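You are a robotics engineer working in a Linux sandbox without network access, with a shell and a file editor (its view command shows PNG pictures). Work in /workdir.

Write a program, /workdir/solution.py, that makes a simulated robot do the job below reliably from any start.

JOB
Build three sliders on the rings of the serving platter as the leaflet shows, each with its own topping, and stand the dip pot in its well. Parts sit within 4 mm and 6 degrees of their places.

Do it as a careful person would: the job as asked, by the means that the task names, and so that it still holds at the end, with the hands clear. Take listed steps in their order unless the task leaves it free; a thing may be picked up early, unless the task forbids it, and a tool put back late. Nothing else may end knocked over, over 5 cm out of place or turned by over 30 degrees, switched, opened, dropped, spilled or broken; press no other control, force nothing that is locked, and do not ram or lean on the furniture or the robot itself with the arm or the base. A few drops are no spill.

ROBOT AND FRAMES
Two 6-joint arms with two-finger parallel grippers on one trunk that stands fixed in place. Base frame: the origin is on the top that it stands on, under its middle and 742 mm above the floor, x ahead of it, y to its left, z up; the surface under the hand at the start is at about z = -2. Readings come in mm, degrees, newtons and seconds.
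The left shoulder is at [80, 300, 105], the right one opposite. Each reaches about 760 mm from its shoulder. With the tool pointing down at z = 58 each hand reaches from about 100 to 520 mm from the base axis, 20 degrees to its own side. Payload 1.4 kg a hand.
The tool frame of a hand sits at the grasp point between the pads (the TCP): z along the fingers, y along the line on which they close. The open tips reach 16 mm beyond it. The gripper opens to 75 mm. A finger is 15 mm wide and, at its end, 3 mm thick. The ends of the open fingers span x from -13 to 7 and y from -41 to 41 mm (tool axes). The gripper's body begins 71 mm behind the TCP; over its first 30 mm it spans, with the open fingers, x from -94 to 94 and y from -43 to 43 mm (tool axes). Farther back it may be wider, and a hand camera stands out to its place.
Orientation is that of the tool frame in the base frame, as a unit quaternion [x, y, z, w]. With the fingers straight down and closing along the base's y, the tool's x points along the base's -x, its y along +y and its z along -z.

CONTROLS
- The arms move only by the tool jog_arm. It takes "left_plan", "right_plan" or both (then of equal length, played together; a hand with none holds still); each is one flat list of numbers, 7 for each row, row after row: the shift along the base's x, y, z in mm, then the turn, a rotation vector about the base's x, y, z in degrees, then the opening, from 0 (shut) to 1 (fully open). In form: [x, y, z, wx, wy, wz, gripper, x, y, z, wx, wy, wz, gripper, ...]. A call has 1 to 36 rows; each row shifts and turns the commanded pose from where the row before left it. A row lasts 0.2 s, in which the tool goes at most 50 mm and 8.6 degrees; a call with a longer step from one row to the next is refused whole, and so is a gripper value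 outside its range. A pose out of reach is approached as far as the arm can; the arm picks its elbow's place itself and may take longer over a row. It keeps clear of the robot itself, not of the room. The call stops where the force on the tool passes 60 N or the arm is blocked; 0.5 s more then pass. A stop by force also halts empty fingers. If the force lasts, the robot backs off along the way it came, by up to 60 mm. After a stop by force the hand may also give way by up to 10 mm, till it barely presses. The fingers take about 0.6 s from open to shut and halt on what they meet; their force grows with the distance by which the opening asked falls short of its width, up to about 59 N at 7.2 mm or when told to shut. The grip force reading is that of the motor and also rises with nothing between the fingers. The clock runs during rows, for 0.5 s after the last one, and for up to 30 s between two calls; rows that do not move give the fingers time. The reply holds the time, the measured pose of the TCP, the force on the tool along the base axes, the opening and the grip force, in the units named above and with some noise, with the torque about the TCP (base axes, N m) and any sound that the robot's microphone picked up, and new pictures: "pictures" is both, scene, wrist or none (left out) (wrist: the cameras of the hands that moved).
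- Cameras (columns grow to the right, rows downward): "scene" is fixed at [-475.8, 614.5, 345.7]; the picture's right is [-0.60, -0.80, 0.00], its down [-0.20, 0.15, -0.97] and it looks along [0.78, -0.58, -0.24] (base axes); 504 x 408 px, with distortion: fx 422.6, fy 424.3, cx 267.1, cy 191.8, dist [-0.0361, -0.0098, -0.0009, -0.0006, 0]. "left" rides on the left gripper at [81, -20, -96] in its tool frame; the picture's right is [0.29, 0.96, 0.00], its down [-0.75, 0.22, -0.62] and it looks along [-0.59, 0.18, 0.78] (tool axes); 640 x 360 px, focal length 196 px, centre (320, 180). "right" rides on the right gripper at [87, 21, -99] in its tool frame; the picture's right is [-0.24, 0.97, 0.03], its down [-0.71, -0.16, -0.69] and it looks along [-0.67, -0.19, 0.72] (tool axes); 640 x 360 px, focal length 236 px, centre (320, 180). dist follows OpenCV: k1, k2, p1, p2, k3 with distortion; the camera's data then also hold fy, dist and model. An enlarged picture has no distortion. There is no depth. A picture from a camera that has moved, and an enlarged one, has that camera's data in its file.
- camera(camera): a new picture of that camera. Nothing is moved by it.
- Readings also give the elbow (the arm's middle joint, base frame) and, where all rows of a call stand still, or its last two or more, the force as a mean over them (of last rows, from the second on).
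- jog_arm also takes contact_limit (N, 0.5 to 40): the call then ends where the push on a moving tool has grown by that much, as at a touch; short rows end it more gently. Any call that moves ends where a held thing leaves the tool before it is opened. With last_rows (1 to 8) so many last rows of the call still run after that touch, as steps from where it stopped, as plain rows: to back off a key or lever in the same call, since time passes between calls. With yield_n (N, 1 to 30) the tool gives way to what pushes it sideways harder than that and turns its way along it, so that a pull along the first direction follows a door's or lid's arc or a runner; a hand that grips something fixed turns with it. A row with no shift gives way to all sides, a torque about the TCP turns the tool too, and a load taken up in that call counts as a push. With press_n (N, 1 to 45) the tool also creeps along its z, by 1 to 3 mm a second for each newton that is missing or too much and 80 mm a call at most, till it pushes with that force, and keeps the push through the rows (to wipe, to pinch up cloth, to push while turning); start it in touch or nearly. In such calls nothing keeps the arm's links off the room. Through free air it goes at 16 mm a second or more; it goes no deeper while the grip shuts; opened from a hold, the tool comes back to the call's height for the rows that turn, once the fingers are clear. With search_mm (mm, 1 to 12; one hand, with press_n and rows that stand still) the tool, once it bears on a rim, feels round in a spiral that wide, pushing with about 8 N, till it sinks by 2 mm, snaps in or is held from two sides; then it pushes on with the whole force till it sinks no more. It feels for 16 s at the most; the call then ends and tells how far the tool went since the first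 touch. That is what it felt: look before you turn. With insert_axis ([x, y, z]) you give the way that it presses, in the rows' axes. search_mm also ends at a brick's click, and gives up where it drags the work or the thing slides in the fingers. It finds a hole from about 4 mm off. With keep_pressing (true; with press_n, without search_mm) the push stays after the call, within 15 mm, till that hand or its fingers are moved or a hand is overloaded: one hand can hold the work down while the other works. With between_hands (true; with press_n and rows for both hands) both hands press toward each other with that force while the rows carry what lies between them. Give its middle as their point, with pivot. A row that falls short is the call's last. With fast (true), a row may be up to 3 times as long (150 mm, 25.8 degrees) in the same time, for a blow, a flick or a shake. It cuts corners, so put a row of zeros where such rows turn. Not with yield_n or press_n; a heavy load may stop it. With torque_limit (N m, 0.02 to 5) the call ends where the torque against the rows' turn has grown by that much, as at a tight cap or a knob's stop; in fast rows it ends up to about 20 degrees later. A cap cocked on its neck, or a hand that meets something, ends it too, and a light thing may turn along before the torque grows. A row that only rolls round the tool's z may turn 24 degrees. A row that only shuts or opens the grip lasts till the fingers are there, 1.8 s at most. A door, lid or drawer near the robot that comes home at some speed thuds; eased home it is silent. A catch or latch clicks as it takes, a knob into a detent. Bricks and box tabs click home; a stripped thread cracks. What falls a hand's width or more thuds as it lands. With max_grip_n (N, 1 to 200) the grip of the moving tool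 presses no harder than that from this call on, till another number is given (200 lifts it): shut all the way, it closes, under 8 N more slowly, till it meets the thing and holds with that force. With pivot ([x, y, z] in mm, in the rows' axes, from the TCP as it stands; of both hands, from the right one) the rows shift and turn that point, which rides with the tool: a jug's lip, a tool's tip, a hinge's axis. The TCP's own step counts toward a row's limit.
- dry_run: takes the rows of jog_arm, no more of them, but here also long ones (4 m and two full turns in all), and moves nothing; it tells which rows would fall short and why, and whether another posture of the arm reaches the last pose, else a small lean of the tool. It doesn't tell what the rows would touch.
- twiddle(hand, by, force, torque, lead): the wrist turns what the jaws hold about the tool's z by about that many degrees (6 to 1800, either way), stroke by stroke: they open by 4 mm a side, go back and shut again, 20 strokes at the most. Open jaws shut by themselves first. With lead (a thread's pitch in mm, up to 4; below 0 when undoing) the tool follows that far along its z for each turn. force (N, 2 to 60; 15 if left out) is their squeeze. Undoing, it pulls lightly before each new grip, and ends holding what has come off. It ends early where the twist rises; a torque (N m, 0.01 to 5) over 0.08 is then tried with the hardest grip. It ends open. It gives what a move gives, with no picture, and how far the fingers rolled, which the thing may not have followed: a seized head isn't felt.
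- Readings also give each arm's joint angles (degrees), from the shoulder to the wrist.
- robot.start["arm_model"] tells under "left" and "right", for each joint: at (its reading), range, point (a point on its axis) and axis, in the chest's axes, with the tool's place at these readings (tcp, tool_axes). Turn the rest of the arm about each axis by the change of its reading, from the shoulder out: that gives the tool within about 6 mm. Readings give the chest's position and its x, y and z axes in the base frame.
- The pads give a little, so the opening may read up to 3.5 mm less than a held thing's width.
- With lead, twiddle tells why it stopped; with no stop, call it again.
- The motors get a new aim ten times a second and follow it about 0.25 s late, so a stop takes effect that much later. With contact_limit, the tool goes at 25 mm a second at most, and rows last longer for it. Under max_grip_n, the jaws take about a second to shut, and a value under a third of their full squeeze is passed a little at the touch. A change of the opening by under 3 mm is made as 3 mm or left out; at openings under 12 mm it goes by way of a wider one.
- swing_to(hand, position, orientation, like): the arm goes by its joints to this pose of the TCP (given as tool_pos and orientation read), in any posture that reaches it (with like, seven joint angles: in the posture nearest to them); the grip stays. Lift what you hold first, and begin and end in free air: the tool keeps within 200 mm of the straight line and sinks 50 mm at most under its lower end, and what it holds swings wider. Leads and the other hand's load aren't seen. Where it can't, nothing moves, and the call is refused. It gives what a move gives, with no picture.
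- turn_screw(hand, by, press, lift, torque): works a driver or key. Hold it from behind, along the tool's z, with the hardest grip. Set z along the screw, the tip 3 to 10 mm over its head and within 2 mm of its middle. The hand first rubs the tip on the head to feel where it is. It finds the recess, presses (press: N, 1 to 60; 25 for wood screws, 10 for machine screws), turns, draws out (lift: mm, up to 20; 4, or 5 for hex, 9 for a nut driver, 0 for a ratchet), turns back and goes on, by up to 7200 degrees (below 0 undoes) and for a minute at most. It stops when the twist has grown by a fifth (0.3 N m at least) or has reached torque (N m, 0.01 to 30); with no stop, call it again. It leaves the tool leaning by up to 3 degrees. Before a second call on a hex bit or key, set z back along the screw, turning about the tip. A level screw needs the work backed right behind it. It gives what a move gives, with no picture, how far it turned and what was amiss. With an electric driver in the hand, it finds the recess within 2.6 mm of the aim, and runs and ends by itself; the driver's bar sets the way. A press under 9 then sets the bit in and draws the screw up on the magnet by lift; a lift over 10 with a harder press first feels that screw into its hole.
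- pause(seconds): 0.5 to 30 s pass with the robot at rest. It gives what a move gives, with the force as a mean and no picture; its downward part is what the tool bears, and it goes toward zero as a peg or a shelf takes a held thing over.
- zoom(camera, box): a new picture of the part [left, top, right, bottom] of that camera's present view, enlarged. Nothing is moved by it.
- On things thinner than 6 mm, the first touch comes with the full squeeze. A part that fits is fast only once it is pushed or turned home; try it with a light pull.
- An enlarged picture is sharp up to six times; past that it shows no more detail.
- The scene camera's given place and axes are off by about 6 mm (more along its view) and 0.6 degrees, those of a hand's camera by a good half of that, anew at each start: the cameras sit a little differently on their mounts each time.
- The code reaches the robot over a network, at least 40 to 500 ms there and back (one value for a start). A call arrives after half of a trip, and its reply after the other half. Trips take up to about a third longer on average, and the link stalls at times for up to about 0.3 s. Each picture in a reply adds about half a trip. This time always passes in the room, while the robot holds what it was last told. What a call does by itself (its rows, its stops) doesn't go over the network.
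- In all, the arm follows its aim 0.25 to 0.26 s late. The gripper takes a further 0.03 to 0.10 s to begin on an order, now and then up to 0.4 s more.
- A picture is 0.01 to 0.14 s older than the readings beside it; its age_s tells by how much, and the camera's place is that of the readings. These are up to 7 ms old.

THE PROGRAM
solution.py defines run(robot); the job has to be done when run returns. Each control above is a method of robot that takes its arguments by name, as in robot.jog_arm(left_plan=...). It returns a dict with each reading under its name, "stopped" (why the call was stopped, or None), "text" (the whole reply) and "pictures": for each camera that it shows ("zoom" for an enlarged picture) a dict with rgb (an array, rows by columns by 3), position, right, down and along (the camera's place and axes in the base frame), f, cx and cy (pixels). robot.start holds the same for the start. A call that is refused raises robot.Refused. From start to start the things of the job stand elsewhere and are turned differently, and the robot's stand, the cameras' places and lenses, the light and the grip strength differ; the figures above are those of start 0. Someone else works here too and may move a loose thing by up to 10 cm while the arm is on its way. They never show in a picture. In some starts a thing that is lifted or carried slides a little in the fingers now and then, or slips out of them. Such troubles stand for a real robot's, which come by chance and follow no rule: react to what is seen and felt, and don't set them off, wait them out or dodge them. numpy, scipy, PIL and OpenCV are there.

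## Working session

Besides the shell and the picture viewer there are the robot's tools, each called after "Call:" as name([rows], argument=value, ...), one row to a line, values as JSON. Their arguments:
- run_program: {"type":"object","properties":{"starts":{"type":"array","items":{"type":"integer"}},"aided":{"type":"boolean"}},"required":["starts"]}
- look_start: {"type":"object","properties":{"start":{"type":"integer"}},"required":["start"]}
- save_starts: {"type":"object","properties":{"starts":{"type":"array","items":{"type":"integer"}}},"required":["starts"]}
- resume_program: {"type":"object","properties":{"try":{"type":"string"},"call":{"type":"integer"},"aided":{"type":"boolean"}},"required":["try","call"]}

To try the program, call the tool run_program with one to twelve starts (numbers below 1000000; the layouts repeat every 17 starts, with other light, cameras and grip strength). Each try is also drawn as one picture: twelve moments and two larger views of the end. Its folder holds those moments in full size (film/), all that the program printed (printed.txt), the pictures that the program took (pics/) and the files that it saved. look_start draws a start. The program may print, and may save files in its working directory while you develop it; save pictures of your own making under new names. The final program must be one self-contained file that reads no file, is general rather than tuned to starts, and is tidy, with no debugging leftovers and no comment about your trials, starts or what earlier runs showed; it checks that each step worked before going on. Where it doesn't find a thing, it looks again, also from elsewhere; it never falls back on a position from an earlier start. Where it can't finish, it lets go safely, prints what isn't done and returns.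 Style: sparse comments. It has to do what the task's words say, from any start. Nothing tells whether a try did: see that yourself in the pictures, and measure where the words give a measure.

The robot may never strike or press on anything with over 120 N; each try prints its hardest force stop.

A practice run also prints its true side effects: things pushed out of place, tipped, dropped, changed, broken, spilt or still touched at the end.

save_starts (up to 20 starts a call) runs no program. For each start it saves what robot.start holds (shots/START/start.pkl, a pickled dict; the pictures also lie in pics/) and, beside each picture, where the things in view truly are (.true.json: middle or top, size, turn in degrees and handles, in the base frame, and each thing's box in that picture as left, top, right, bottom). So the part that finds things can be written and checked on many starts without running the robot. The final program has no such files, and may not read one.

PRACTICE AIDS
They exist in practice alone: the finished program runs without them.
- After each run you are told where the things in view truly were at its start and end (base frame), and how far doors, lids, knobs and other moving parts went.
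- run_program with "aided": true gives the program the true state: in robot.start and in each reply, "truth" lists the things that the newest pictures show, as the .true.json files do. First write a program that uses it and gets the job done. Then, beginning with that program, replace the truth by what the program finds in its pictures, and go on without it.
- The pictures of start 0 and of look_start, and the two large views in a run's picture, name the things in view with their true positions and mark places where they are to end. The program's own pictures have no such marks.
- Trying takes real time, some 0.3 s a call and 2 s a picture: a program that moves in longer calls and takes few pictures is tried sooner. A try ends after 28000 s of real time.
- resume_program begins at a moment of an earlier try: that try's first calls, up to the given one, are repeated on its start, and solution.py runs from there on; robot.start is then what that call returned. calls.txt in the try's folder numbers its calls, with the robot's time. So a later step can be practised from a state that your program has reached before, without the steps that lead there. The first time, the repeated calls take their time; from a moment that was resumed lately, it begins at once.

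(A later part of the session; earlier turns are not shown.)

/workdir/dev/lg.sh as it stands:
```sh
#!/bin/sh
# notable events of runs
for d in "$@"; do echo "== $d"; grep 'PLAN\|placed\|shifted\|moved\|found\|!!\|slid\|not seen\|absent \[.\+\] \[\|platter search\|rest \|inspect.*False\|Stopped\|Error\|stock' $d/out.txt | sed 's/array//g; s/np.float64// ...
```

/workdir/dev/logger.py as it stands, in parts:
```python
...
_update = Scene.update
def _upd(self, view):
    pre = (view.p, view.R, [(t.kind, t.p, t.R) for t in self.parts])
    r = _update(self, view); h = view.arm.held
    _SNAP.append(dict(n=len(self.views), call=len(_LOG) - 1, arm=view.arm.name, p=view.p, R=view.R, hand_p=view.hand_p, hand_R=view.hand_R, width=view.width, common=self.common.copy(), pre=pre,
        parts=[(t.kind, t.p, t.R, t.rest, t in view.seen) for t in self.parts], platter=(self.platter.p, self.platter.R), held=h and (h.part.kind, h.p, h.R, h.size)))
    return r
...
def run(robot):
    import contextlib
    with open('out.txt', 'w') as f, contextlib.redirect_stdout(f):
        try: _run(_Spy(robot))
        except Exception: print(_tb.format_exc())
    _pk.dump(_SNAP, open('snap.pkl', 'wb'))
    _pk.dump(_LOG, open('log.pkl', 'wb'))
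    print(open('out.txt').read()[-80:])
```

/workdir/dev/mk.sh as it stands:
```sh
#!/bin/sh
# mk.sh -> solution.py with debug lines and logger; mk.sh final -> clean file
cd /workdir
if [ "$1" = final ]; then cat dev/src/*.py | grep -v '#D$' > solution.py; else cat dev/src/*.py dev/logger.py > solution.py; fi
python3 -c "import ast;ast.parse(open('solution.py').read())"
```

Call:
run_program(starts=[2,4,5,6,7,8], aided=true)

```text
start 2: the program ran to its end; ended at 58 s after 19 calls; force stops 0; side effects: none; picture: runs/022_start2/film.png
truly, at the start (base frame, mm): serving platter middle [297.0, -193.0, 3.0], turned -155.0 degrees; bottom bun middle [278.0, 200.0, 6.0], turned 159.0 degrees; fried patty middle [358.0, 218.0, 5.0], turned -88.0 degrees; tomato slice middle [272.0, 129.0, 3.0], turned 36.0 degrees; sesame top bun middle [357.0, -422.0, 11.0], turned 26.0 degrees; bottom bun middle [249.0, -494.0, 6.0], turned 180.0 degrees; fried patty middle [361.0, 134.0, 5.0], turned -38.0 degrees; onion slice middle [278.0, -582.0, 3.0], turned -38.0 degrees; sesame top bun middle [372.0, -520.0, 11.0], turned 52.0 degrees; bottom bun middle [245.0, 46.0, 6.0], turned -113.0 degrees; fried patty middle [363.0, 51.0, 5.0], turned 12.0 degrees; pineapple slice middle [273.0, -415.0, 3.0], turned 12.0 degrees; sesame top bun middle [450.0, 56.0, 11.0], turned 112.0 degrees; dip pot middle [357.0, -586.0, 15.0], turned 94.0 degrees; napkin middle [335.0, 400.0, 19.0], its own corners [[370.0, 447.0, -6.0], [211.0, 411.0, 2.0], [369.0, 332.0, 30.0], [459.0, 361.0, -4.0]], 21% lying open; cream tray middle [365.0, -496.0, 0.0], turned -88.0 degrees
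truly, at the end (base frame, mm): serving platter middle [297.0, -193.0, 3.0], turned -155.0 degrees; bottom bun middle [278.0, 200.0, 6.0], turned 159.0 degrees; fried patty middle [358.0, 218.0, 5.0], turned -88.0 degrees; tomato slice middle [272.0, 129.0, 3.0], turned 36.0 degrees; sesame top bun middle [357.0, -422.0, 11.0], turned 26.0 degrees; bottom bun middle [249.0, -494.0, 6.0], turned 180.0 degrees; fried patty middle [361.0, 134.0, 5.0], turned -38.0 degrees; onion slice middle [278.0, -582.0, 3.0], turned -38.0 degrees; sesame top bun middle [372.0, -520.0, 11.0], turned 52.0 degrees; bottom bun middle [245.0, 46.0, 6.0], turned -113.0 degrees; fried patty middle [363.0, 51.0, 5.0], turned 12.0 degrees; pineapple slice middle [273.0, -415.0, 3.0], turned 12.0 degrees; sesame top bun middle [450.0, 56.0, 11.0], turned 112.0 degrees; dip pot middle [357.0, -586.0, 15.0], turned 94.0 degrees; cream tray middle [365.0, -496.0, 0.0], turned -88.0 degrees; napkin middle [335.0, 400.0, 19.0], its own corners [[370.0, 447.0, -6.0], [211.0, 411.0, 2.0], [369.0, 332.0, 30.0], [459.0, 361.0, -4.0]], 21% lying open
^^^^^^^^^^^^^^
TypeError: _upd() takes 2 positional arguments but 3 were given

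start 4: the program ran to its end; ended at 96 s after 28 calls; force stops 0; side effects: none; picture: runs/022_start4/film.png
truly, at the start (base frame, mm): serving platter middle [303.0, 52.0, 8.0], turned 85.0 degrees; bottom bun middle [316.0, 468.0, 11.0], turned -94.0 degrees; fried patty middle [398.0, 478.0, 10.0], turned -90.0 degrees; tomato slice middle [283.0, 313.0, 8.0], turned -115.0 degrees; sesame top bun middle [386.0, -179.0, 17.0], turned -92.0 degrees; bottom bun middle [295.0, 385.0, 11.0], turned -111.0 degrees; fried patty middle [398.0, 398.0, 10.0], turned -40.0 degrees; onion slice middle [290.0, -327.0, 8.0], turned -42.0 degrees; sesame top bun middle [377.0, -252.0, 17.0], turned -86.0 degrees; bottom bun middle [285.0, -253.0, 11.0], turned 175.0 degrees; fried patty middle [398.0, 318.0, 10.0], turned 10.0 degrees; pineapple slice middle [295.0, -167.0, 8.0], turned 8.0 degrees; sesame top bun middle [364.0, -332.0, 17.0], turned 117.0 degrees; dip pot middle [480.0, 321.0, 21.0], turned 145.0 degrees; cream tray middle [378.0, -250.0, 5.0], turned -92.0 degrees; white tray middle [383.0, 398.0, 5.0], turned -90.0 degrees
truly, at the end (base frame, mm): serving platter middle [303.0, 52.0, 8.0], turned 85.0 degrees; bottom bun middle [316.0, 468.0, 11.0], turned -94.0 degrees; fried patty middle [398.0, 478.0, 10.0], turned -90.0 degrees; tomato slice middle [283.0, 313.0, 8.0], turned -115.0 degrees; sesame top bun middle [386.0, -179.0, 17.0], turned -92.0 degrees; bottom bun middle [295.0, 385.0, 11.0], turned -111.0 degrees; fried patty middle [398.0, 398.0, 10.0], turned -40.0 degrees; onion slice middle [290.0, -327.0, 8.0], turned -42.0 degrees; sesame top bun middle [377.0, -252.0, 17.0], turned -86.0 degrees; bottom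 bun middle [285.0, -253.0, 11.0], turned 175.0 degrees; fried patty middle [398.0, 318.0, 10.0], turned 10.0 degrees; pineapple slice middle [295.0, -167.0, 8.0], turned 8.0 degrees; sesame top bun middle [364.0, -332.0, 17.0], turned 117.0 degrees; dip pot middle [477.0, 384.0, 21.0], turned 144.0 degrees; white tray middle [383.0, 398.0, 5.0], turned -90.0 degrees; cream tray middle [378.0, -250.0, 5.0], turned -92.0 degrees
^^^^^^^^^^^^^^
TypeError: _upd() takes 2 positional arguments but 3 were given

start 5: the program ran to its end; ended at 53 s after 19 calls; force stops 0; side effects: none; picture: runs/022_start5/film.png
truly, at the start (base frame, mm): serving platter middle [248.0, 113.0, 8.0], turned -25.0 degrees; bottom bun middle [187.0, 523.0, 11.0], turned -151.0 degrees; fried patty middle [280.0, 526.0, 10.0], turned -83.0 degrees; tomato slice middle [246.0, -246.0, 8.0], turned -152.0 degrees; sesame top bun middle [409.0, 385.0, 17.0], turned -170.0 degrees; bottom bun middle [173.0, 448.0, 11.0], turned 99.0 degrees; fried patty middle [290.0, 442.0, 10.0], turned -33.0 degrees; onion slice middle [271.0, -330.0, 8.0], turned -34.0 degrees; sesame top bun middle [356.0, -166.0, 17.0], turned -49.0 degrees; bottom bun middle [190.0, 341.0, 11.0], turned -130.0 degrees; fried patty middle [300.0, 359.0, 10.0], turned 17.0 degrees; pineapple slice middle [254.0, -163.0, 9.0], turned 16.0 degrees; sesame top bun middle [396.0, -298.0, 17.0], turned -108.0 degrees; dip pot middle [384.0, -224.0, 20.0], turned -136.0 degrees; cream tray middle [352.0, -237.0, 5.0], turned -84.0 degrees; slider platter leaflet middle [572.0, 159.0, 132.0], turned -83.0 degrees
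truly, at the end (base frame, mm): serving platter middle [248.0, 113.0, 8.0], turned -25.0 degrees; tomato slice middle [246.0, -246.0, 8.0], turned -152.0 degrees; sesame top bun middle [409.0, 385.0, 17.0], turned -170.0 degrees; fried patty middle [290.0, 442.0, 10.0], turned -33.0 degrees; onion slice middle [271.0, -330.0, 8.0], turned -34.0 degrees; sesame top bun middle [356.0, -166.0, 17.0], turned -49.0 degrees; bottom bun middle [190.0, 341.0, 11.0], turned -130.0 degrees; fried patty middle [300.0, 359.0, 10.0], turned 17.0 degrees; pineapple slice middle [254.0, -163.0, 9.0], turned 16.0 degrees; sesame top bun middle [396.0, -298.0, 17.0], turned -108.0 degrees; dip pot middle [384.0, -224.0, 20.0], turned -136.0 degrees; cream tray middle [352.0, -237.0, 5.0], turned -84.0 degrees; white tray middle [275.0, 441.0, 5.0], turned -83.0 degrees; napkin middle [237.0, 699.0, 25.0], its own corners [[268.0, 748.0, 0.0], [112.0, 701.0, 8.0], [276.0, 633.0, 35.0], [363.0, 669.0, 2.0]], 21% lying open; slider platter leaflet middle [572.0, 159.0, 132.0], turned -83.0 degrees
^^^^^^^^^^^^^^
TypeError: _upd() takes 2 positional arguments but 3 were given

start 6: the program ran to its end; ended at 52 s after 19 calls; force stops 0; side effects: none; picture: runs/022_start6/film.png
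truly, at the start (base frame, mm): serving platter middle [242.0, 42.0, 5.0], turned -8.0 degrees; bottom bun middle [249.0, 431.0, 8.0], turned 130.0 degrees; fried patty middle [361.0, 443.0, 7.0], turned -88.0 degrees; tomato slice middle [284.0, 350.0, 5.0], turned -59.0 degrees; sesame top bun middle [448.0, 296.0, 14.0], turned 179.0 degrees; bottom bun middle [307.0, -324.0, 8.0], turned 99.0 degrees; fried patty middle [365.0, 361.0, 7.0], turned -38.0 degrees; onion slice middle [307.0, -398.0, 5.0], turned -47.0 degrees; sesame top bun middle [410.0, -330.0, 14.0], turned -55.0 degrees; bottom bun middle [255.0, 278.0, 8.0], turned -147.0 degrees; fried patty middle [368.0, 278.0, 7.0], turned 12.0 degrees; pineapple slice middle [328.0, -235.0, 6.0], turned 3.0 degrees; sesame top bun middle [402.0, -419.0, 14.0], turned 159.0 degrees; dip pot middle [422.0, -256.0, 18.0], turned 32.0 degrees; cream tray middle [405.0, -328.0, 2.0], turned -97.0 degrees; white tray middle [350.0, 360.0, 2.0], turned -88.0 degrees
truly, at the end (base frame, mm): serving platter middle [242.0, 42.0, 5.0], turned -8.0 degrees; bottom bun middle [249.0, 431.0, 8.0], turned 130.0 degrees; fried patty middle [361.0, 443.0, 7.0], turned -88.0 degrees; tomato slice middle [284.0, 350.0, 5.0], turned -59.0 degrees; sesame top bun middle [448.0, 296.0, 14.0], turned 179.0 degrees; bottom bun middle [307.0, -324.0, 8.0], turned 99.0 degrees; fried patty middle [365.0, 361.0, 7.0], turned -38.0 degrees; onion slice middle [307.0, -398.0, 5.0], turned -47.0 degrees; sesame top bun middle [410.0, -330.0, 14.0], turned -55.0 degrees; bottom bun middle [255.0, 278.0, 8.0], turned -147.0 degrees; fried patty middle [368.0, 278.0, 7.0], turned 12.0 degrees; pineapple slice middle [328.0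, -235.0, 6.0], turned 3.0 degrees; sesame top bun middle [402.0, -419.0, 14.0], turned 159.0 degrees; dip pot middle [422.0, -256.0, 18.0], turned 32.0 degrees; cream tray middle [405.0, -328.0, 2.0], turned -97.0 degrees; white tray middle [350.0, 360.0, 2.0], turned -88.0 degrees
^^^^^^^^^^^^^^
TypeError: _upd() takes 2 positional arguments but 3 were given

start 7: the program ran to its end; ended at 57 s after 19 calls; force stops 0; side effects: none; picture: runs/022_start7/film.png
truly, at the start (base frame, mm): serving platter middle [236.0, 23.0, 5.0], turned -22.0 degrees; bottom bun middle [262.0, -320.0, 8.0], turned 168.0 degrees; fried patty middle [395.0, 375.0, 7.0], turned -94.0 degrees; tomato slice middle [273.0, 376.0, 5.0], turned 6.0 degrees; sesame top bun middle [331.0, -253.0, 14.0], turned -84.0 degrees; bottom bun middle [263.0, 294.0, 8.0], turned 102.0 degrees; fried patty middle [389.0, 292.0, 7.0], turned -44.0 degrees; onion slice middle [238.0, -413.0, 5.0], turned -44.0 degrees; sesame top bun middle [473.0, 220.0, 14.0], turned -120.0 degrees; bottom bun middle [291.0, 223.0, 8.0], turned 5.0 degrees; fried patty middle [384.0, 209.0, 7.0], turned 6.0 degrees; pineapple slice middle [249.0, -247.0, 6.0], turned 6.0 degrees; sesame top bun middle [337.0, -325.0, 14.0], turned -87.0 degrees; dip pot middle [351.0, -419.0, 18.0], turned -143.0 degrees; white tray middle [375.0, 293.0, 2.0], turned -94.0 degrees; cream tray middle [332.0, -336.0, 2.0], turned -94.0 degrees
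truly, at the end (base frame, mm): serving platter middle [236.0, 23.0, 5.0], turned -22.0 degrees; bottom bun middle [262.0, -320.0, 8.0], turned 168.0 degrees; fried patty middle [395.0, 375.0, 7.0], turned -94.0 degrees; tomato slice middle [273.0, 376.0, 5.0], turned 6.0 degrees; sesame top bun middle [331.0, -253.0, 14.0], turned -84.0 degrees; bottom bun middle [263.0, 294.0, 8.0], turned 102.0 degrees; fried patty middle [389.0, 292.0, 7.0], turned -44.0 degrees; onion slice middle [238.0, -413.0, 5.0], turned -44.0 degrees; sesame top bun middle [473.0, 220.0, 14.0], turned -120.0 degrees; bottom bun middle [291.0, 223.0, 8.0], turned 5.0 degrees; fried patty middle [384.0, 209.0, 7.0], turned 6.0 degrees; pineapple slice middle [249.0, -247.0, 6.0], turned 6.0 degrees; sesame top bun middle [337.0, -325.0, 14.0], turned -87.0 degrees; dip pot middle [351.0, -419.0, 18.0], turned -143.0 degrees; cream tray middle [332.0, -336.0, 2.0], turned -94.0 degrees; white tray middle [375.0, 293.0, 2.0], turned -94.0 degrees
^^^^^^^^^^^^^^
TypeError: _upd() takes 2 positional arguments but 3 were given

start 8: the program ran to its end; ended at 57 s after 19 calls; force stops 0; side effects: none; picture: runs/022_start8/film.png
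truly, at the start (base frame, mm): serving platter middle [332.0, 128.0, 7.0], turned 16.0 degrees; bottom bun middle [326.0, 503.0, 9.0], turned 175.0 degrees; fried patty middle [419.0, 497.0, 8.0], turned -95.0 degrees; tomato slice middle [288.0, 345.0, 6.0], turned -7.0 degrees; sesame top bun middle [362.0, -221.0, 15.0], turned 97.0 degrees; bottom bun middle [324.0, 415.0, 9.0], turned 157.0 degrees; fried patty middle [411.0, 413.0, 8.0], turned -45.0 degrees; onion slice middle [238.0, -287.0, 6.0], turned -45.0 degrees; sesame top bun middle [494.0, 366.0, 15.0], turned 114.0 degrees; fried patty middle [403.0, 330.0, 8.0], turned 5.0 degrees; pineapple slice middle [254.0, -121.0, 7.0], turned 5.0 degrees; sesame top bun middle [352.0, -307.0, 15.0], turned 75.0 degrees; dip pot middle [359.0, -150.0, 20.0], turned -59.0 degrees; white tray middle [396.0, 415.0, 3.0], turned -96.0 degrees; cream tray middle [335.0, -212.0, 3.0], turned -95.0 degrees; slider platter leaflet middle [625.0, 76.0, 130.0], turned -96.0 degrees
truly, at the end (base frame, mm): serving platter middle [332.0, 128.0, 7.0], turned 16.0 degrees; bottom bun middle [326.0, 503.0, 9.0], turned 175.0 degrees; fried patty middle [419.0, 497.0, 8.0], turned -95.0 degrees; tomato slice middle [288.0, 345.0, 6.0], turned -7.0 degrees; sesame top bun middle [362.0, -221.0, 15.0], turned 97.0 degrees; onion slice middle [238.0, -287.0, 6.0], turned -45.0 degrees; bottom bun middle [256.0, -209.0, 9.0], turned 59.0 degrees; fried patty middle [403.0, 330.0, 8.0], turned 5.0 degrees; pineapple slice middle [254.0, -121.0, 7.0], turned 5.0 degrees; sesame top bun middle [352.0, -307.0, 15.0], turned 75.0 degrees; dip pot middle [359.0, -150.0, 20.0], turned -59.0 degrees; cream tray middle [335.0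, -212.0, 3.0], turned -95.0 degrees; slider platter leaflet middle [625.0, 76.0, 130.0], turned -96.0 degrees
^^^^^^^^^^^^^^
TypeError: _upd() takes 2 positional arguments but 3 were given
```

```bash
cd /workdir; sed -i 's/def _upd(self, view):/def _upd(self, view, things):/; s/_update(self, view);/_update(self, view, things);/' dev/logger.py; sed -i "s/    print(open('out.txt').read()\[-80:\])/    print([l for l in open('out.txt').read().split('\\\\n') if l[:1] not in (' ', '')][-1][:120])/" dev/logger.py; tail -2 dev/logger.py; dev/mk.sh
```

```text
    _pk.dump(_LOG, open('log.pkl', 'wb'))
    print([l for l in open('out.txt').read().split('\n') if l[:1] not in (' ', '')][-1][:120])
```

Call:
run_program(starts=[5], aided=true)

```text
start 5: the program ran to its end; ended at 630 s after 430 calls; force stops 0; side effects: none; picture: runs/023_start5/film.png
truly, at the start (base frame, mm): serving platter middle [248.0, 113.0, 8.0], turned -25.0 degrees; bottom bun middle [187.0, 523.0, 11.0], turned -151.0 degrees; fried patty middle [280.0, 526.0, 10.0], turned -83.0 degrees; tomato slice middle [246.0, -246.0, 8.0], turned -152.0 degrees; sesame top bun middle [409.0, 385.0, 17.0], turned -170.0 degrees; bottom bun middle [173.0, 448.0, 11.0], turned 99.0 degrees; fried patty middle [290.0, 442.0, 10.0], turned -33.0 degrees; onion slice middle [271.0, -330.0, 8.0], turned -34.0 degrees; sesame top bun middle [356.0, -166.0, 17.0], turned -49.0 degrees; bottom bun middle [190.0, 341.0, 11.0], turned -130.0 degrees; fried patty middle [300.0, 359.0, 10.0], turned 17.0 degrees; pineapple slice middle [254.0, -163.0, 9.0], turned 16.0 degrees; sesame top bun middle [396.0, -298.0, 17.0], turned -108.0 degrees; dip pot middle [384.0, -224.0, 20.0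], turned -136.0 degrees; cream tray middle [352.0, -237.0, 5.0], turned -84.0 degrees; slider platter leaflet middle [572.0, 159.0, 132.0], turned -83.0 degrees
truly, at the end (base frame, mm): serving platter middle [248.0, 113.0, 8.0], turned -25.0 degrees; bottom bun middle [322.0, 46.0, 24.0], turned 90.0 degrees; fried patty middle [151.0, 125.0, 38.0], turned 163.0 degrees; tomato slice middle [150.0, 125.0, 50.0], turned -70.0 degrees; sesame top bun middle [152.0, 124.0, 68.0], turned 140.0 degrees; bottom bun middle [235.0, 84.0, 24.0], turned -30.0 degrees; fried patty middle [235.0, 85.0, 38.0], turned -122.0 degrees; onion slice middle [235.0, 87.0, 50.0], turned 60.0 degrees; sesame top bun middle [320.0, 46.0, 69.0], turned -21.0 degrees; bottom bun middle [152.0, 123.0, 24.0], turned 118.0 degrees; fried patty middle [320.0, 47.0, 38.0], turned -44.0 degrees; pineapple slice middle [322.0, 48.0, 50.0], turned 33.0 degrees; sesame top bun middle [235.0, 86.0, 68.0], turned -42.0 degrees; dip pot middle [308.0, 133.0, 28.0], turned -47.0 degrees; white tray middle [275.0, 440.0, 5.0], turned -83.0 degrees; cream tray middle [352.0, -237.0, 5.0], turned -84.0 degrees
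The platter is complete.
```

```bash
cd /workdir; dev/lg.sh runs/023_start5; python3 dev/pl2.py -v runs/023_start5 | head -1; python3 dev/ev.py runs/023_start5
```

```text
== runs/023_start5
stock [] [2.1 3.8 1. ] 0.9561084847683845
PLAN bottom bun [-97. -32. 0.] left [177.5 347.8 5. ] tilt 0 turn 40 cost 2.0 None
 look 47 ['pat', 'pat', 'top', 'pat'] absent ['bottom bun'] [ 0.2 0.2 -0.1] 0.9664
 inspect 48 bottom bun False [ 0. 0. -0.] [ 0.1 0.2 -0.1]
 found bottom bun [175.7 429.7 2. ] [-0. 0. 1.]
 placed bottom bun (([-0.1, -0.6, 0.1]), ([-0. , -0.1]))
PLAN bottom bun [-97. -32. 0.] left [175.7 429.7 2. ] tilt 0 turn 20 cost 0.5 None
 rest [1. 1. 0.] ((0.94), ([-0.6, -0.8, -2.5])) ((0.95), ([-0.7, -1.3, -2. ]), ([-0.2, 1.1]))
 placed bottom bun (([ 1.1, -0.5, 0.1]), ([ 0. , -0.1]))
PLAN pineapple [ 97. -32. 30.] right [ 247.7 -159.1 4.6] tilt 10 turn 0 cost 0.5 None
 !! stopped in row 3 (right hand): the held thing left the tool; the commanded pose is now the measured one []
 placed pineapple None
 found pineapple [ 253.3 -162.9 -2. ] [0. 0. 1.]
 placed pineapple None
PLAN pineapple [ 97. -32. 30.] right [ 253.3 -162.9 -2. ] tilt 10 turn 0 cost 0.5 None
 rest [1. 1. 0.] ((1.0), ([ 1.9, 10.1, -1.8])) ((1.0), ([ 1.7, 9.9, -1.6]), ([ 0.8, -0.1]))
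 placed pineapple (([-0.4, 0.7, -0. ]), ([-0.1, -0.1]))
PLAN top bun [ 0. -32. 40.] right [ 392.1 -292.6 6. ] tilt 10 turn 0 cost 0.5 None
 slid
 placed top bun (([-1. , -0.7, 0.1]), ([ 0. , -0.1]))
023_start5 20 dip -1.5,0.3(-0.2,0.9); 32 bot -2.4,2.0(-0.6,0.6); 44 bot -0.2,-0.3(-0.2,-0.6); 59 bot -1.5,-0.5(-1.3,-0.1); 71 pat -0.3,1.3(0.8,-0.4); 83 pat 0.6,0.3(0.6,-0.6); 95 pat 0.6,0.2(-0.0,0.2); 107 tom -0.3,1.4(0.5,0.7); 119 oni -1.9,-0.2(0.1,1.0); 141 pin -3.2,-1.5(-0.6,0.5); 153 top -0.8,0.2(-0.4,0.2); 165 top -0.6,0.4(0.6,1.1); 177 top -0.4,-1.0(1.7,0.2)
023_start5 |       travel [ 207.5 -403.1  145. ] [ 1.5 -1.  -1.4] 68.0 | plans 15 stock 1 moved 0 found 2 shift 0 !! 1 notseen 0 t 629.9
      bot 1.6 fri 0.6 tom 1.4 ses 0.8 | bot 1.4 fri 0.4 oni 1.7 ses 0.7 | bot 3.1 fri 1.3 pin 3.5 ses 1.1 | dip 1.6
```

Call:
run_program(starts=[2,4,6,7,8,9], aided=true)

```text
start 2: the program ran to its end; ended at 834 s after 603 calls; force stops 0; side effects: none; picture: runs/024_start2/film.png
truly, at the start (base frame, mm): serving platter middle [297.0, -193.0, 3.0], turned -155.0 degrees; bottom bun middle [278.0, 200.0, 6.0], turned 159.0 degrees; fried patty middle [358.0, 218.0, 5.0], turned -88.0 degrees; tomato slice middle [272.0, 129.0, 3.0], turned 36.0 degrees; sesame top bun middle [357.0, -422.0, 11.0], turned 26.0 degrees; bottom bun middle [249.0, -494.0, 6.0], turned 180.0 degrees; fried patty middle [361.0, 134.0, 5.0], turned -38.0 degrees; onion slice middle [278.0, -582.0, 3.0], turned -38.0 degrees; sesame top bun middle [372.0, -520.0, 11.0], turned 52.0 degrees; bottom bun middle [245.0, 46.0, 6.0], turned -113.0 degrees; fried patty middle [363.0, 51.0, 5.0], turned 12.0 degrees; pineapple slice middle [273.0, -415.0, 3.0], turned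 12.0 degrees; sesame top bun middle [450.0, 56.0, 11.0], turned 112.0 degrees; dip pot middle [357.0, -586.0, 15.0], turned 94.0 degrees; napkin middle [335.0, 400.0, 19.0], its own corners [[370.0, 447.0, -6.0], [211.0, 411.0, 2.0], [369.0, 332.0, 30.0], [459.0, 361.0, -4.0]], 21% lying open; cream tray middle [365.0, -496.0, 0.0], turned -88.0 degrees
truly, at the end (base frame, mm): serving platter middle [297.0, -193.0, 3.0], turned -155.0 degrees; bottom bun middle [369.0, -125.0, 19.0], turned 128.0 degrees; fried patty middle [368.0, -125.0, 33.0], turned -117.0 degrees; tomato slice middle [369.0, -125.0, 45.0], turned 2.0 degrees; sesame top bun middle [198.0, -205.0, 65.0], turned 52.0 degrees; bottom bun middle [199.0, -206.0, 19.0], turned -122.0 degrees; fried patty middle [283.0, -165.0, 34.0], turned -74.0 degrees; onion slice middle [284.0, -165.0, 45.0], turned 51.0 degrees; sesame top bun middle [284.0, -165.0, 64.0], turned 107.0 degrees; bottom bun middle [283.0, -165.0, 19.0], turned -143.0 degrees; fried patty middle [197.0, -206.0, 34.0], turned -30.0 degrees; pineapple slice middle [198.0, -205.0, 46.0], turned 52.0 degrees; sesame top bun middle [369.0, -124.0, 63.0], turned 90.0 degrees; dip pot middle [272.0, -251.0, 23.0], turned 178.0 degrees; napkin middle [335.0, 400.0, 19.0], its own corners [[370.0, 447.0, -6.0], [211.0, 411.0, 2.0], [369.0, 332.0, 30.0], [459.0, 361.0, -4.0]], 21% lying open; cream tray middle [365.0, -496.0, 0.0], turned -88.0 degrees
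The platter is complete.

start 4: the program ran to its end; ended at 675 s after 544 calls; force stops 0; side effects: none; picture: runs/024_start4/film.png
truly, at the start (base frame, mm): serving platter middle [303.0, 52.0, 8.0], turned 85.0 degrees; bottom bun middle [316.0, 468.0, 11.0], turned -94.0 degrees; fried patty middle [398.0, 478.0, 10.0], turned -90.0 degrees; tomato slice middle [283.0, 313.0, 8.0], turned -115.0 degrees; sesame top bun middle [386.0, -179.0, 17.0], turned -92.0 degrees; bottom bun middle [295.0, 385.0, 11.0], turned -111.0 degrees; fried patty middle [398.0, 398.0, 10.0], turned -40.0 degrees; onion slice middle [290.0, -327.0, 8.0], turned -42.0 degrees; sesame top bun middle [377.0, -252.0, 17.0], turned -86.0 degrees; bottom bun middle [285.0, -253.0, 11.0], turned 175.0 degrees; fried patty middle [398.0, 318.0, 10.0], turned 10.0 degrees; pineapple slice middle [295.0, -167.0, 8.0], turned 8.0 degrees; sesame top bun middle [364.0, -332.0, 17.0], turned 117.0 degrees; dip pot middle [480.0, 321.0, 21.0], turned 145.0 degrees; cream tray middle [378.0, -250.0, 5.0], turned -92.0 degrees; white tray middle [383.0, 398.0, 5.0], turned -90.0 degrees
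truly, at the end (base frame, mm): serving platter middle [303.0, 52.0, 8.0], turned 85.0 degrees; bottom bun middle [342.0, 145.0, 25.0], turned -162.0 degrees; fried patty middle [340.0, 145.0, 40.0], turned 163.0 degrees; tomato slice middle [325.0, -47.0, 51.0], turned -170.0 degrees; sesame top bun middle [334.0, 48.0, 70.0], turned -40.0 degrees; bottom bun middle [334.0, 49.0, 25.0], turned -172.0 degrees; fried patty middle [331.0, 49.0, 39.0], turned -87.0 degrees; onion slice middle [334.0, 50.0, 51.0], turned 16.0 degrees; sesame top bun middle [342.0, 145.0, 71.0], turned -69.0 degrees; bottom bun middle [324.0, -45.0, 25.0], turned -152.0 degrees; fried patty middle [326.0, -46.0, 39.0], turned -44.0 degrees; pineapple slice middle [342.0, 145.0, 52.0], turned 43.0 degrees; sesame top bun middle [326.0, -46.0, 70.0], turned -153.0 degrees; dip pot middle [262.0, 102.0, 29.0], turned 100.0 degrees; white tray middle [383.0, 398.0, 5.0], turned -90.0 degrees; cream tray middle [378.0, -250.0, 5.0], turned -92.0 degrees
The platter is complete.

start 6: the program ran to its end; ended at 511 s after 450 calls; force stops 0; side effects: none; picture: runs/024_start6/film.png
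truly, at the start (base frame, mm): serving platter middle [242.0, 42.0, 5.0], turned -8.0 degrees; bottom bun middle [249.0, 431.0, 8.0], turned 130.0 degrees; fried patty middle [361.0, 443.0, 7.0], turned -88.0 degrees; tomato slice middle [284.0, 350.0, 5.0], turned -59.0 degrees; sesame top bun middle [448.0, 296.0, 14.0], turned 179.0 degrees; bottom bun middle [307.0, -324.0, 8.0], turned 99.0 degrees; fried patty middle [365.0, 361.0, 7.0], turned -38.0 degrees; onion slice middle [307.0, -398.0, 5.0], turned -47.0 degrees; sesame top bun middle [410.0, -330.0, 14.0], turned -55.0 degrees; bottom bun middle [255.0, 278.0, 8.0], turned -147.0 degrees; fried patty middle [368.0, 278.0, 7.0], turned 12.0 degrees; pineapple slice middle [328.0, -235.0, 6.0], turned 3.0 degrees; sesame top bun middle [402.0, -419.0, 14.0], turned 159.0 degrees; dip pot middle [422.0, -256.0, 18.0], turned 32.0 degrees; cream tray middle [405.0, -328.0, 2.0], turned -97.0 degrees; white tray middle [350.0, 360.0, 2.0], turned -88.0 degrees
truly, at the end (base frame, mm): serving platter middle [242.0, 42.0, 5.0], turned -8.0 degrees; bottom bun middle [332.0, -3.0, 22.0], turned 50.0 degrees; fried patty middle [238.0, 10.0, 37.0], turned 160.0 degrees; sesame top bun middle [236.0, 10.0, 68.0], turned 122.0 degrees; bottom bun middle [140.0, 25.0, 22.0], turned 169.0 degrees; fried patty middle [142.0, 23.0, 37.0], turned -90.0 degrees; onion slice middle [237.0, 12.0, 49.0], turned 32.0 degrees; sesame top bun middle [142.0, 24.0, 68.0], turned 4.0 degrees; bottom bun middle [237.0, 10.0, 22.0], turned 162.0 degrees; fried patty middle [335.0, -5.0, 37.0], turned -31.0 degrees; pineapple slice middle [334.0, -3.0, 49.0], turned 25.0 degrees; sesame top bun middle [333.0, -2.0,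 69.0], turned -86.0 degrees; dip pot middle [296.0, 80.0, 26.0], turned 73.0 degrees; white tray middle [350.0, 360.0, 2.0], turned -88.0 degrees; cream tray middle [405.0, -328.0, 2.0], turned -97.0 degrees; napkin middle [341.0, 618.0, 22.0], its own corners [[377.0, 665.0, -3.0], [217.0, 632.0, 5.0], [374.0, 550.0, 32.0], [464.0, 577.0, -1.0]], 21% lying open
The platter is complete.

start 7: the program ran to its end; ended at 646 s after 482 calls; force stops 0; side effects: none; picture: runs/024_start7/film.png
truly, at the start (base frame, mm): serving platter middle [236.0, 23.0, 5.0], turned -22.0 degrees; bottom bun middle [262.0, -320.0, 8.0], turned 168.0 degrees; fried patty middle [395.0, 375.0, 7.0], turned -94.0 degrees; tomato slice middle [273.0, 376.0, 5.0], turned 6.0 degrees; sesame top bun middle [331.0, -253.0, 14.0], turned -84.0 degrees; bottom bun middle [263.0, 294.0, 8.0], turned 102.0 degrees; fried patty middle [389.0, 292.0, 7.0], turned -44.0 degrees; onion slice middle [238.0, -413.0, 5.0], turned -44.0 degrees; sesame top bun middle [473.0, 220.0, 14.0], turned -120.0 degrees; bottom bun middle [291.0, 223.0, 8.0], turned 5.0 degrees; fried patty middle [384.0, 209.0, 7.0], turned 6.0 degrees; pineapple slice middle [249.0, -247.0, 6.0], turned 6.0 degrees; sesame top bun middle [337.0, -325.0, 14.0], turned -87.0 degrees; dip pot middle [351.0, -419.0, 18.0], turned -143.0 degrees; white tray middle [375.0, 293.0, 2.0], turned -94.0 degrees; cream tray middle [332.0, -336.0, 2.0], turned -94.0 degrees
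truly, at the end (base frame, mm): serving platter middle [236.0, 23.0, 5.0], turned -22.0 degrees; bottom bun middle [138.0, 30.0, 21.0], turned -109.0 degrees; fried patty middle [225.0, -7.0, 36.0], turned -148.0 degrees; sesame top bun middle [224.0, -6.0, 66.0], turned -23.0 degrees; bottom bun middle [225.0, -6.0, 22.0], turned 42.0 degrees; fried patty middle [311.0, -44.0, 36.0], turned -96.0 degrees; sesame top bun middle [311.0, -42.0, 67.0], turned -173.0 degrees; bottom bun middle [311.0, -41.0, 22.0], turned 20.0 degrees; fried patty middle [137.0, 28.0, 36.0], turned -49.0 degrees; pineapple slice middle [312.0, -41.0, 48.0], turned 52.0 degrees; sesame top bun middle [137.0, 32.0, 66.0], turned 16.0 degrees; dip pot middle [297.0, 46.0, 25.0], turned -65.0 degrees; cream tray middle [332.0, -336.0, 2.0], turned -94.0 degrees; white tray middle [375.0, 293.0, 2.0], turned -94.0 degrees; napkin middle [381.0, 548.0, 22.0], its own corners [[420.0, 592.0, -3.0], [258.0, 571.0, 5.0], [409.0, 477.0, 32.0], [500.0, 497.0, -1.0]], 21% lying open
The platter is complete.

start 8: the program ran to its end; ended at 620 s after 459 calls; force stops 0; side effects: none; picture: runs/024_start8/film.png
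truly, at the start (base frame, mm): serving platter middle [332.0, 128.0, 7.0], turned 16.0 degrees; bottom bun middle [326.0, 503.0, 9.0], turned 175.0 degrees; fried patty middle [419.0, 497.0, 8.0], turned -95.0 degrees; tomato slice middle [288.0, 345.0, 6.0], turned -7.0 degrees; sesame top bun middle [362.0, -221.0, 15.0], turned 97.0 degrees; bottom bun middle [324.0, 415.0, 9.0], turned 157.0 degrees; fried patty middle [411.0, 413.0, 8.0], turned -45.0 degrees; onion slice middle [238.0, -287.0, 6.0], turned -45.0 degrees; sesame top bun middle [494.0, 366.0, 15.0], turned 114.0 degrees; fried patty middle [403.0, 330.0, 8.0], turned 5.0 degrees; pineapple slice middle [254.0, -121.0, 7.0], turned 5.0 degrees; sesame top bun middle [352.0, -307.0, 15.0], turned 75.0 degrees; dip pot middle [359.0, -150.0, 20.0], turned -59.0 degrees; white tray middle [396.0, 415.0, 3.0], turned -96.0 degrees; cream tray middle [335.0, -212.0, 3.0], turned -95.0 degrees; slider platter leaflet middle [625.0, 76.0, 130.0], turned -96.0 degrees
truly, at the end (base frame, mm): serving platter middle [332.0, 128.0, 7.0], turned 16.0 degrees; bottom bun middle [341.0, 97.0, 24.0], turned 89.0 degrees; fried patty middle [436.0, 124.0, 39.0], turned 168.0 degrees; tomato slice middle [247.0, 69.0, 51.0], turned -79.0 degrees; sesame top bun middle [245.0, 71.0, 70.0], turned 147.0 degrees; bottom bun middle [437.0, 123.0, 24.0], turned 119.0 degrees; fried patty middle [342.0, 97.0, 39.0], turned -82.0 degrees; sesame top bun middle [341.0, 97.0, 70.0], turned 78.0 degrees; bottom bun middle [246.0, 70.0, 24.0], turned 111.0 degrees; fried patty middle [245.0, 71.0, 39.0], turned -54.0 degrees; pineapple slice middle [436.0, 124.0, 52.0], turned 46.0 degrees; sesame top bun middle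 [435.0, 122.0, 71.0], turned 21.0 degrees; dip pot middle [369.0, 185.0, 28.0], turned -23.0 degrees; white tray middle [396.0, 415.0, 3.0], turned -96.0 degrees; cream tray middle [335.0, -212.0, 3.0], turned -95.0 degrees; napkin middle [413.0, 675.0, 23.0], its own corners [[455.0, 717.0, -2.0], [292.0, 704.0, 6.0], [438.0, 603.0, 33.0], [530.0, 619.0, 0.0]], 21% lying open
The platter is complete.

start 9: the program ran to its end; ended at 540 s after 436 calls; force stops 0; side effects: none; picture: runs/024_start9/film.png
truly, at the start (base frame, mm): serving platter middle [312.0, -80.0, 1.0], turned -157.0 degrees; bottom bun middle [297.0, -393.0, 4.0], turned 36.0 degrees; fried patty middle [358.0, 329.0, 3.0], turned -87.0 degrees; tomato slice middle [241.0, 327.0, 1.0], turned 137.0 degrees; sesame top bun middle [384.0, -320.0, 10.0], turned -126.0 degrees; bottom bun middle [252.0, 244.0, 4.0], turned -12.0 degrees; fried patty middle [363.0, 247.0, 3.0], turned -37.0 degrees; onion slice middle [295.0, -475.0, 1.0], turned -41.0 degrees; sesame top bun middle [458.0, 211.0, 10.0], turned 150.0 degrees; bottom bun middle [271.0, 170.0, 4.0], turned -32.0 degrees; fried patty middle [368.0, 165.0, 3.0], turned 13.0 degrees; pineapple slice middle [298.0, -311.0, 1.0], turned 9.0 degrees; sesame top bun middle [399.0, -462.0, 10.0], turned 16.0 degrees; dip pot middle [410.0, -392.0, 14.0], turned 3.0 degrees; white tray middle [348.0, 246.0, -2.0], turned -87.0 degrees; cream tray middle [385.0, -395.0, -2.0], turned -91.0 degrees
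truly, at the end (base frame, mm): serving platter middle [312.0, -80.0, 1.0], turned -157.0 degrees; bottom bun middle [210.0, -87.0, 18.0], turned 111.0 degrees; fried patty middle [387.0, -13.0, 33.0], turned -96.0 degrees; tomato slice middle [390.0, -15.0, 45.0], turned 33.0 degrees; sesame top bun middle [209.0, -88.0, 65.0], turned -70.0 degrees; bottom bun middle [387.0, -12.0, 18.0], turned -59.0 degrees; fried patty middle [208.0, -88.0, 33.0], turned -96.0 degrees; onion slice middle [300.0, -48.0, 45.0], turned 64.0 degrees; sesame top bun middle [297.0, -52.0, 64.0], turned 96.0 degrees; bottom bun middle [298.0, -50.0, 18.0], turned -56.0 degrees; fried patty middle [299.0, -49.0, 33.0], turned 12.0 degrees; pineapple slice middle [209.0, -89.0, 45.0], turned 68.0 degrees; sesame top bun middle [390.0, -11.0, 64.0], turned 64.0 degrees; dip pot middle [285.0, -138.0, 22.0], turned 95.0 degrees; napkin middle [331.0, 508.0, 17.0], its own corners [[365.0, 556.0, -7.0], [207.0, 517.0, 0.0], [367.0, 440.0, 28.0], [455.0, 471.0, -6.0]], 21% lying open; cream tray middle [385.0, -395.0, -2.0], turned -91.0 degrees
The platter is complete.
```

```bash
cd /workdir; sed -i "s/o.strip().split('\\\\n')\[-1\]\[:70\]/[l for l in o.split('\\\\n') if l[:1] not in(' ','')][-1][:70]/" dev/ev.py; dev/lg.sh runs/024_start*; python3 dev/pl2.py runs/024_start*; python3 dev/ev.py runs/024_start*
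```

```text
== runs/024_start2
stock [] [-3.6 3.8 1. ] 0.9741142505326925
PLAN bottom bun [ 97. -32. 0.] right [ 256.3 -492.8 -0.3] tilt 0 turn 0 cost 0.2 None
 !! stopped in row 3 (right hand): the held thing left the tool; the commanded pose is now the measured one []
 placed bottom bun None
 found bottom bun [ 253.4 -492.9 -1.2] [-0. -0. 1.]
 placed bottom bun None
PLAN bottom bun [ 97. -32. 0.] right [ 253.4 -492.9 -1.2] tilt 0 turn 0 cost 0.2 None
 rest [1. 1. 0.] ((0.92), ([ 0.1, -0.6, -1.5])) ((0.93), ([ 0.1, -0.5, -1.4]), ([-0. , -0.4]))
 slid
 placed bottom bun (([-1.8, 0.5, -0. ]), ([ 0., -0.]))
PLAN bottom bun [-97. -32. 0.] right [283. 201.5 -0.6] tilt 28 turn 0 cost 4.0 None
 slid
 placed bottom bun (([-8.4, 0.8, -0.1]), ([-0., -0.]))
 placed bottom bun (([-8.4, 0.8, -0.1]), ([-0., -0.]))
PLAN bottom bun [-97. -32. 0.] right [ 384. -119.8 13.6] tilt 10 turn 0 cost 0.5 None
 placed bottom bun (([ 0.1, 0.2, -0.1]), ([-0.1, -0.2]))
PLAN onion [ 0. -32. 30.] right [ 286.3 -582.1 -1.4] tilt 0 turn 0 cost 0.0 None
 slid
 placed onion (([-2.6, -1. , -0.1]), ([-0.1, 0.1]))
 placed onion (([-2.6, -1. , -0.1]), ([-0.1, 0.1]))
PLAN onion [ 0. -32. 30.] right [ 291.8 -162.1 41.6] tilt 0 turn 0 cost 0.0 None
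 placed onion (([-0.3, 0.3, -0.1]), ([-0.1, 0. ]))
PLAN top bun [ 97. -32. 41.] right [ 365.3 -421.3 -1.3] tilt 0 turn 10 cost 0.2 None
 slid
 placed top bun (([-2.6, 0.7, -0. ]), ([-0., -0.]))
 placed top bun (([-2.6, 0.7, -0. ]), ([-0., -0.]))
PLAN top bun [ 97. -32. 41.] right [ 206.7 -204.9 52.4] tilt 0 turn -20 cost 0.4 None
 placed top bun (([-0.8, -0.5, -0. ]), ([-0., 0.]))
PLAN top bun [ 0. -32. 40.] right [ 380.8 -519.9 -1.5] tilt 10 turn 10 cost 0.7 None
 slid
 placed top bun (([-2.5, 0.3, -0.2]), ([-0., 0.]))
 placed top bun (([-2.5, 0.3, -0.2]), ([-0., 0.]))
PLAN top bun [ 0. -32. 40.] right [ 292.2 -163.4 51.4] tilt 0 turn 0 cost 0.0 None
 placed top bun (([-3.5, -0.2, -0.2]), ([0., 0.]))
 placed top bun (([-3.5, -0.2, -0.2]), ([0., 0.]))
PLAN top bun [ 0. -32. 40.] right [ 292.8 -162.5 51.4] tilt 0 turn 0 cost 0.0 None
 placed top bun (([-2. , 1. , -0.2]), ([0., 0.]))
== runs/024_start4
stock [] [1.9 3.7 1. ] 0.9828860636681168
 placed bottom bun (([ 0.1, 4.8, -0.1]), ([ 0.1, -0.2]))
PLAN bottom bun [ 97. -32. 0.] left [344.1 145.8 18.8] tilt 0 turn 0 cost 0.0 None
 placed bottom bun (([-0.9, -3.4, -0.1]), ([ 0., -0.]))
 placed bottom bun (([-0.9, -3.4, -0.1]), ([ 0., -0.]))
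PLAN bottom bun [ 97. -32. 0.] left [352. 144.3 18.8] tilt 0 turn 0 cost 0.0 None
 placed bottom bun (([-0.7, -0.2, -0.1]), ([-0. , -0.1]))
PLAN top bun [ 97. -32. 41.] right [ 387.6 -249.6 6. ] tilt 28 turn 30 cost 4.4 None
 slid
 placed top bun (([ 3.7, -1.5, -0.1]), ([-0.1, -0. ]))
 placed top bun (([ 3.7, -1.5, -0.1]), ([-0.1, -0. ]))
PLAN top bun [ 97. -32. 41.] left [351. 150.8 61.2] tilt 0 turn 0 cost 0.0 None
 placed top bun (([-0.6, -0.3, -0.1]), ([-0.1, -0. ]))
PLAN top bun [ 0. -32. 40.] right [ 395.5 -176.5 5.8] tilt 10 turn -20 cost 0.9 None
 slid
 placed top bun (([ 0.5, 2.6, -0.1]), ([-0.1, -0. ]))
 placed top bun (([ 0.5, 2.6, -0.1]), ([-0.1, -0. ]))
PLAN top bun [ 0. -32. 40.] left [339.2 51.7 59.6] tilt 10 turn 0 cost 0.5 None
 placed top bun (([-1.3, 0.2, -0.1]), ([-0.1, 0. ]))
 placed top bun (([-0. , 2.7, -0. ]), ([0., 0.]))
PLAN top bun [-97. -32. 40.] right [331.5 -44.6 59.6] tilt 0 turn 0 cost 0.0 None
 placed top bun (([ 0.8, 0.7, -0. ]), ([-0., -0.]))
== runs/024_start6
stock [] [-1.3 3.6 1. ] 0.9998160441764715
PLAN bottom bun [ 0. -32. 0.] left [262.3 278.6 0.9] tilt 0 turn 0 cost 0.0 None
 slid
 placed bottom bun (([ 0.4, -1.5, -0. ]), ([0.1, 0.2]))
PLAN tomato [-97. -32. 30.] left [292.3 351.9 1.9] tilt 0 turn 0 cost 0.3 None
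 !! stopped in row 2 (left hand): the held thing left the tool; the commanded pose is now the measured one []
 placed tomato (([-6.3, 6.7, 0. ]), ([-0.2, 0.1]))
 placed tomato (([0.8, 4.2, 0. ]), ([-0.1, -0.2]))
PLAN tomato [-97. -32. 30.] right [150.2 28.9 45.8] tilt 0 turn 0 cost 0.1 None
 placed tomato (([0.3, 1.2, 0. ]), ([-0.1, -0.2]))
== runs/024_start7
stock [] [-1.7 3.6 1. ] 0.968218545312252
PLAN bottom bun [ 97. -32. 0.] left [290.4 225.9 2.4] tilt 10 turn 0 cost 0.5 None
 look 35 ['pat', 'bot', 'pat', 'tom', 'top', 'pla'] absent ['bottom bun'] [0.1 0.8 0.3] 0.9723
 moved bottom bun [290.8 226.2 1.3] [248.4 209.4 -0.3]
 placed bottom bun (([-0.8, 0.6, 0. ]), ([0., 0.]))
PLAN bottom bun [ 97. -32. 0.] left [248.4 209.4 -0.3] tilt 10 turn -40 cost 2.5 None
 rest [1. 1. 0.] ((1.0), ([ 0.2, -0.5, -2.1])) ((1.0), ([-0. , -0.3, -1.8]), ([ 0.8, -0.4]))
 placed bottom bun (([-0.3, 0.2, 0. ]), ([ 0.1, -0. ]))
 placed tomato (([ 1.5, 3.4, -0. ]), ([0.1, 0.2]))
PLAN tomato [-97. -32. 30.] right [139.2 33.7 44.2] tilt 0 turn -10 cost 1.1 None
 slid
 !! stopped in row 1 (right hand): the held thing left the tool; the commanded pose is now the measured one []
 placed tomato (([ 0.7, -2.7, -0.1]), ([0.1, 0.2]))
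 placed tomato (([ 0.7, -2.7, -0.1]), ([0.1, 0.2]))
PLAN tomato [-97. -32. 30.] right [136.2 28.2 44.4] tilt 0 turn -10 cost 2.0 None
 placed tomato (([-0. , 1.5, -0.1]), ([0.1, 0.2]))
== runs/024_start8
stock [] [2.1 3.8 1. ] 1.0154584143687817
PLAN bottom bun [ 97. -32. 0.] left [309.3 415.1 8. ] tilt 10 turn 0 cost 0.6 None
 slid
 placed bottom bun (([-0.1, -1.5, 0. ]), ([ 0.1, -0. ]))
 placed bottom bun (([-3.5, -2.2, 0.1]), ([ 0., -0.]))
PLAN bottom bun [-97. -32. 0.] left [231.5 69.3 18.5] tilt 0 turn 0 cost 0.0 None
 placed bottom bun (([-0.1, 0.1, 0. ]), ([ 0.1, -0.1]))
PLAN top bun [ 97. -32. 41.] right [ 344.4 -304.9 4. ] tilt 20 turn 50 cost 12.5 [-65. 45. 0.]
 placed top bun (([-166.4, 79.3, -41.9]), ([-0.1, -0. ]))
 placed top bun (([-166.4, 79.3, -41.9]), ([-0.1, -0. ]))
PLAN top bun [ 97. -32. 41.] left [243.5 157.7 18.5] tilt 0 turn 80 cost 3.2 None
 placed top bun (([-0.4, 0.1, -0. ]), ([-0., 0.]))
== runs/024_start9
stock [] [-4.7 3.7 1. ] 0.9979505212931805
 placed patty (([1.5, 2.4, 0. ]), ([-0., 0.]))
PLAN patty [ 0. -32. 16.] left [296.6 -53.6 27.6] tilt 0 turn 0 cost 0.0 None
 placed patty (([-0.3, -1. , -0. ]), ([0. , 0.1]))
 placed top bun (([2.3, 0.9, 0. ]), ([-0.1, 0.1]))
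PLAN top bun [ 0. -32. 40.] right [295.2 -52.3 52.9] tilt 0 turn 0 cost 0.0 None
 placed top bun (([1.8, 0.6, 0. ]), ([ 0., -0.]))
dip pot     6 true/meas/diff mean [-0.9  0.  -1.5 -0.2 -0.6 -0.2] sd [1.1 1.3 0.8 0.9 1.5 0.5] max 2.4
bottom bun 22 true/meas/diff mean [-0.2  0.2 -0.7 -0.1 -0.5 -0.3] sd [2.2 0.9 2.4 0.9 0.9 0.7] max 7.5
patty      20 true/meas/diff mean [-0.  -0.5 -0.2 -0.5 -0.1 -0.1] sd [1.7 1.  1.3 0.8 1.1 0.7] max 3.8
tomato     11 true/meas/diff mean [ 0.2  0.   0.7 -0.6  0.5 -0.6] sd [3.8 0.9 3.9 1.  1.1 0.7] max 8.8
onion       7 true/meas/diff mean [-1.2  1.  -1.   0.8  0.1 -0.2] sd [0.8 0.5 0.8 0.5 0.5 0.3] max 2.7
pineapple   6 true/meas/diff mean [ 0.2 -0.1  0.2  0.1 -0.   0.2] sd [0.8 0.8 0.6 0.3 1.1 0.9] max 1.7
top bun    25 true/meas/diff mean [-0.5  0.3 -3.5  1.  -3.   0.7] sd [ 1.6  1.4 16.2  4.8 16.2  4.4] max 6.9
024_start2 | The platter is complete. | plans 20 stock 1 moved 0 found 1 shift 0 !! 1 notseen 0 t 833.5
      bot 0.2 fri 1.2 tom 0.2 ses 1.1 | bot 0.9 fri 0.9 oni 0.2 ses 0.2 | bot 1.4 fri 2.1 pin 0.7 ses 0.7 | dip 0.7
024_start4 | The platter is complete. | plans 19 stock 1 moved 0 found 0 shift 0 !! 0 notseen 0 t 675.1
      bot 2.2 fri 0.2 tom 1.6 ses 0.2 | bot 0.4 fri 3.4 oni 0.8 ses 1.3 | bot 1.0 fri 2.8 pin 1.0 ses 1.0 | dip 2.4
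024_start6 | The platter is complete. | plans 15 stock 1 moved 0 found 0 shift 0 !! 1 notseen 0 t 510.8
      bot 2.4 fri 0.9 tom 2.1 ses 0.2 | bot 0.8 fri 0.7 oni 1.6 ses 1.7 | bot 1.0 fri 2.9 pin 1.0 ses 0.9 | dip 1.4
024_start7 | The platter is complete. | plans 17 stock 1 moved 1 found 0 shift 0 !! 1 notseen 0 t 645.7
      bot 0.6 fri 1.8 tom 1.6 ses 2.8 | bot 0.7 fri 1.6 oni 0.7 ses 0.7 | bot 0.7 fri 3.6 pin 1.3 ses 1.6 | dip 2.4
024_start8 | The platter is complete. | plans 15 stock 1 moved 0 found 0 shift 0 !! 0 notseen 0 t 620.0
      fri 2.0 tom 1.0 ses 2.0 | bot 0.1 fri 1.1 oni 2.1 ses 0.1 | bot 2.1 fri 0.9 pin 0.9 ses 1.9 | dip 2.4
024_start9 | The platter is complete. | plans 15 stock 1 moved 0 found 0 shift 0 !! 0 notseen 0 t 540.1
      bot 1.8 fri 1.5 tom 2.6 ses 2.4 | bot 1.7 fri 1.7 oni 2.7 ses 2.9 | bot 1.5 fri 2.6 pin 1.7 ses 1.6 | dip 1.2
```

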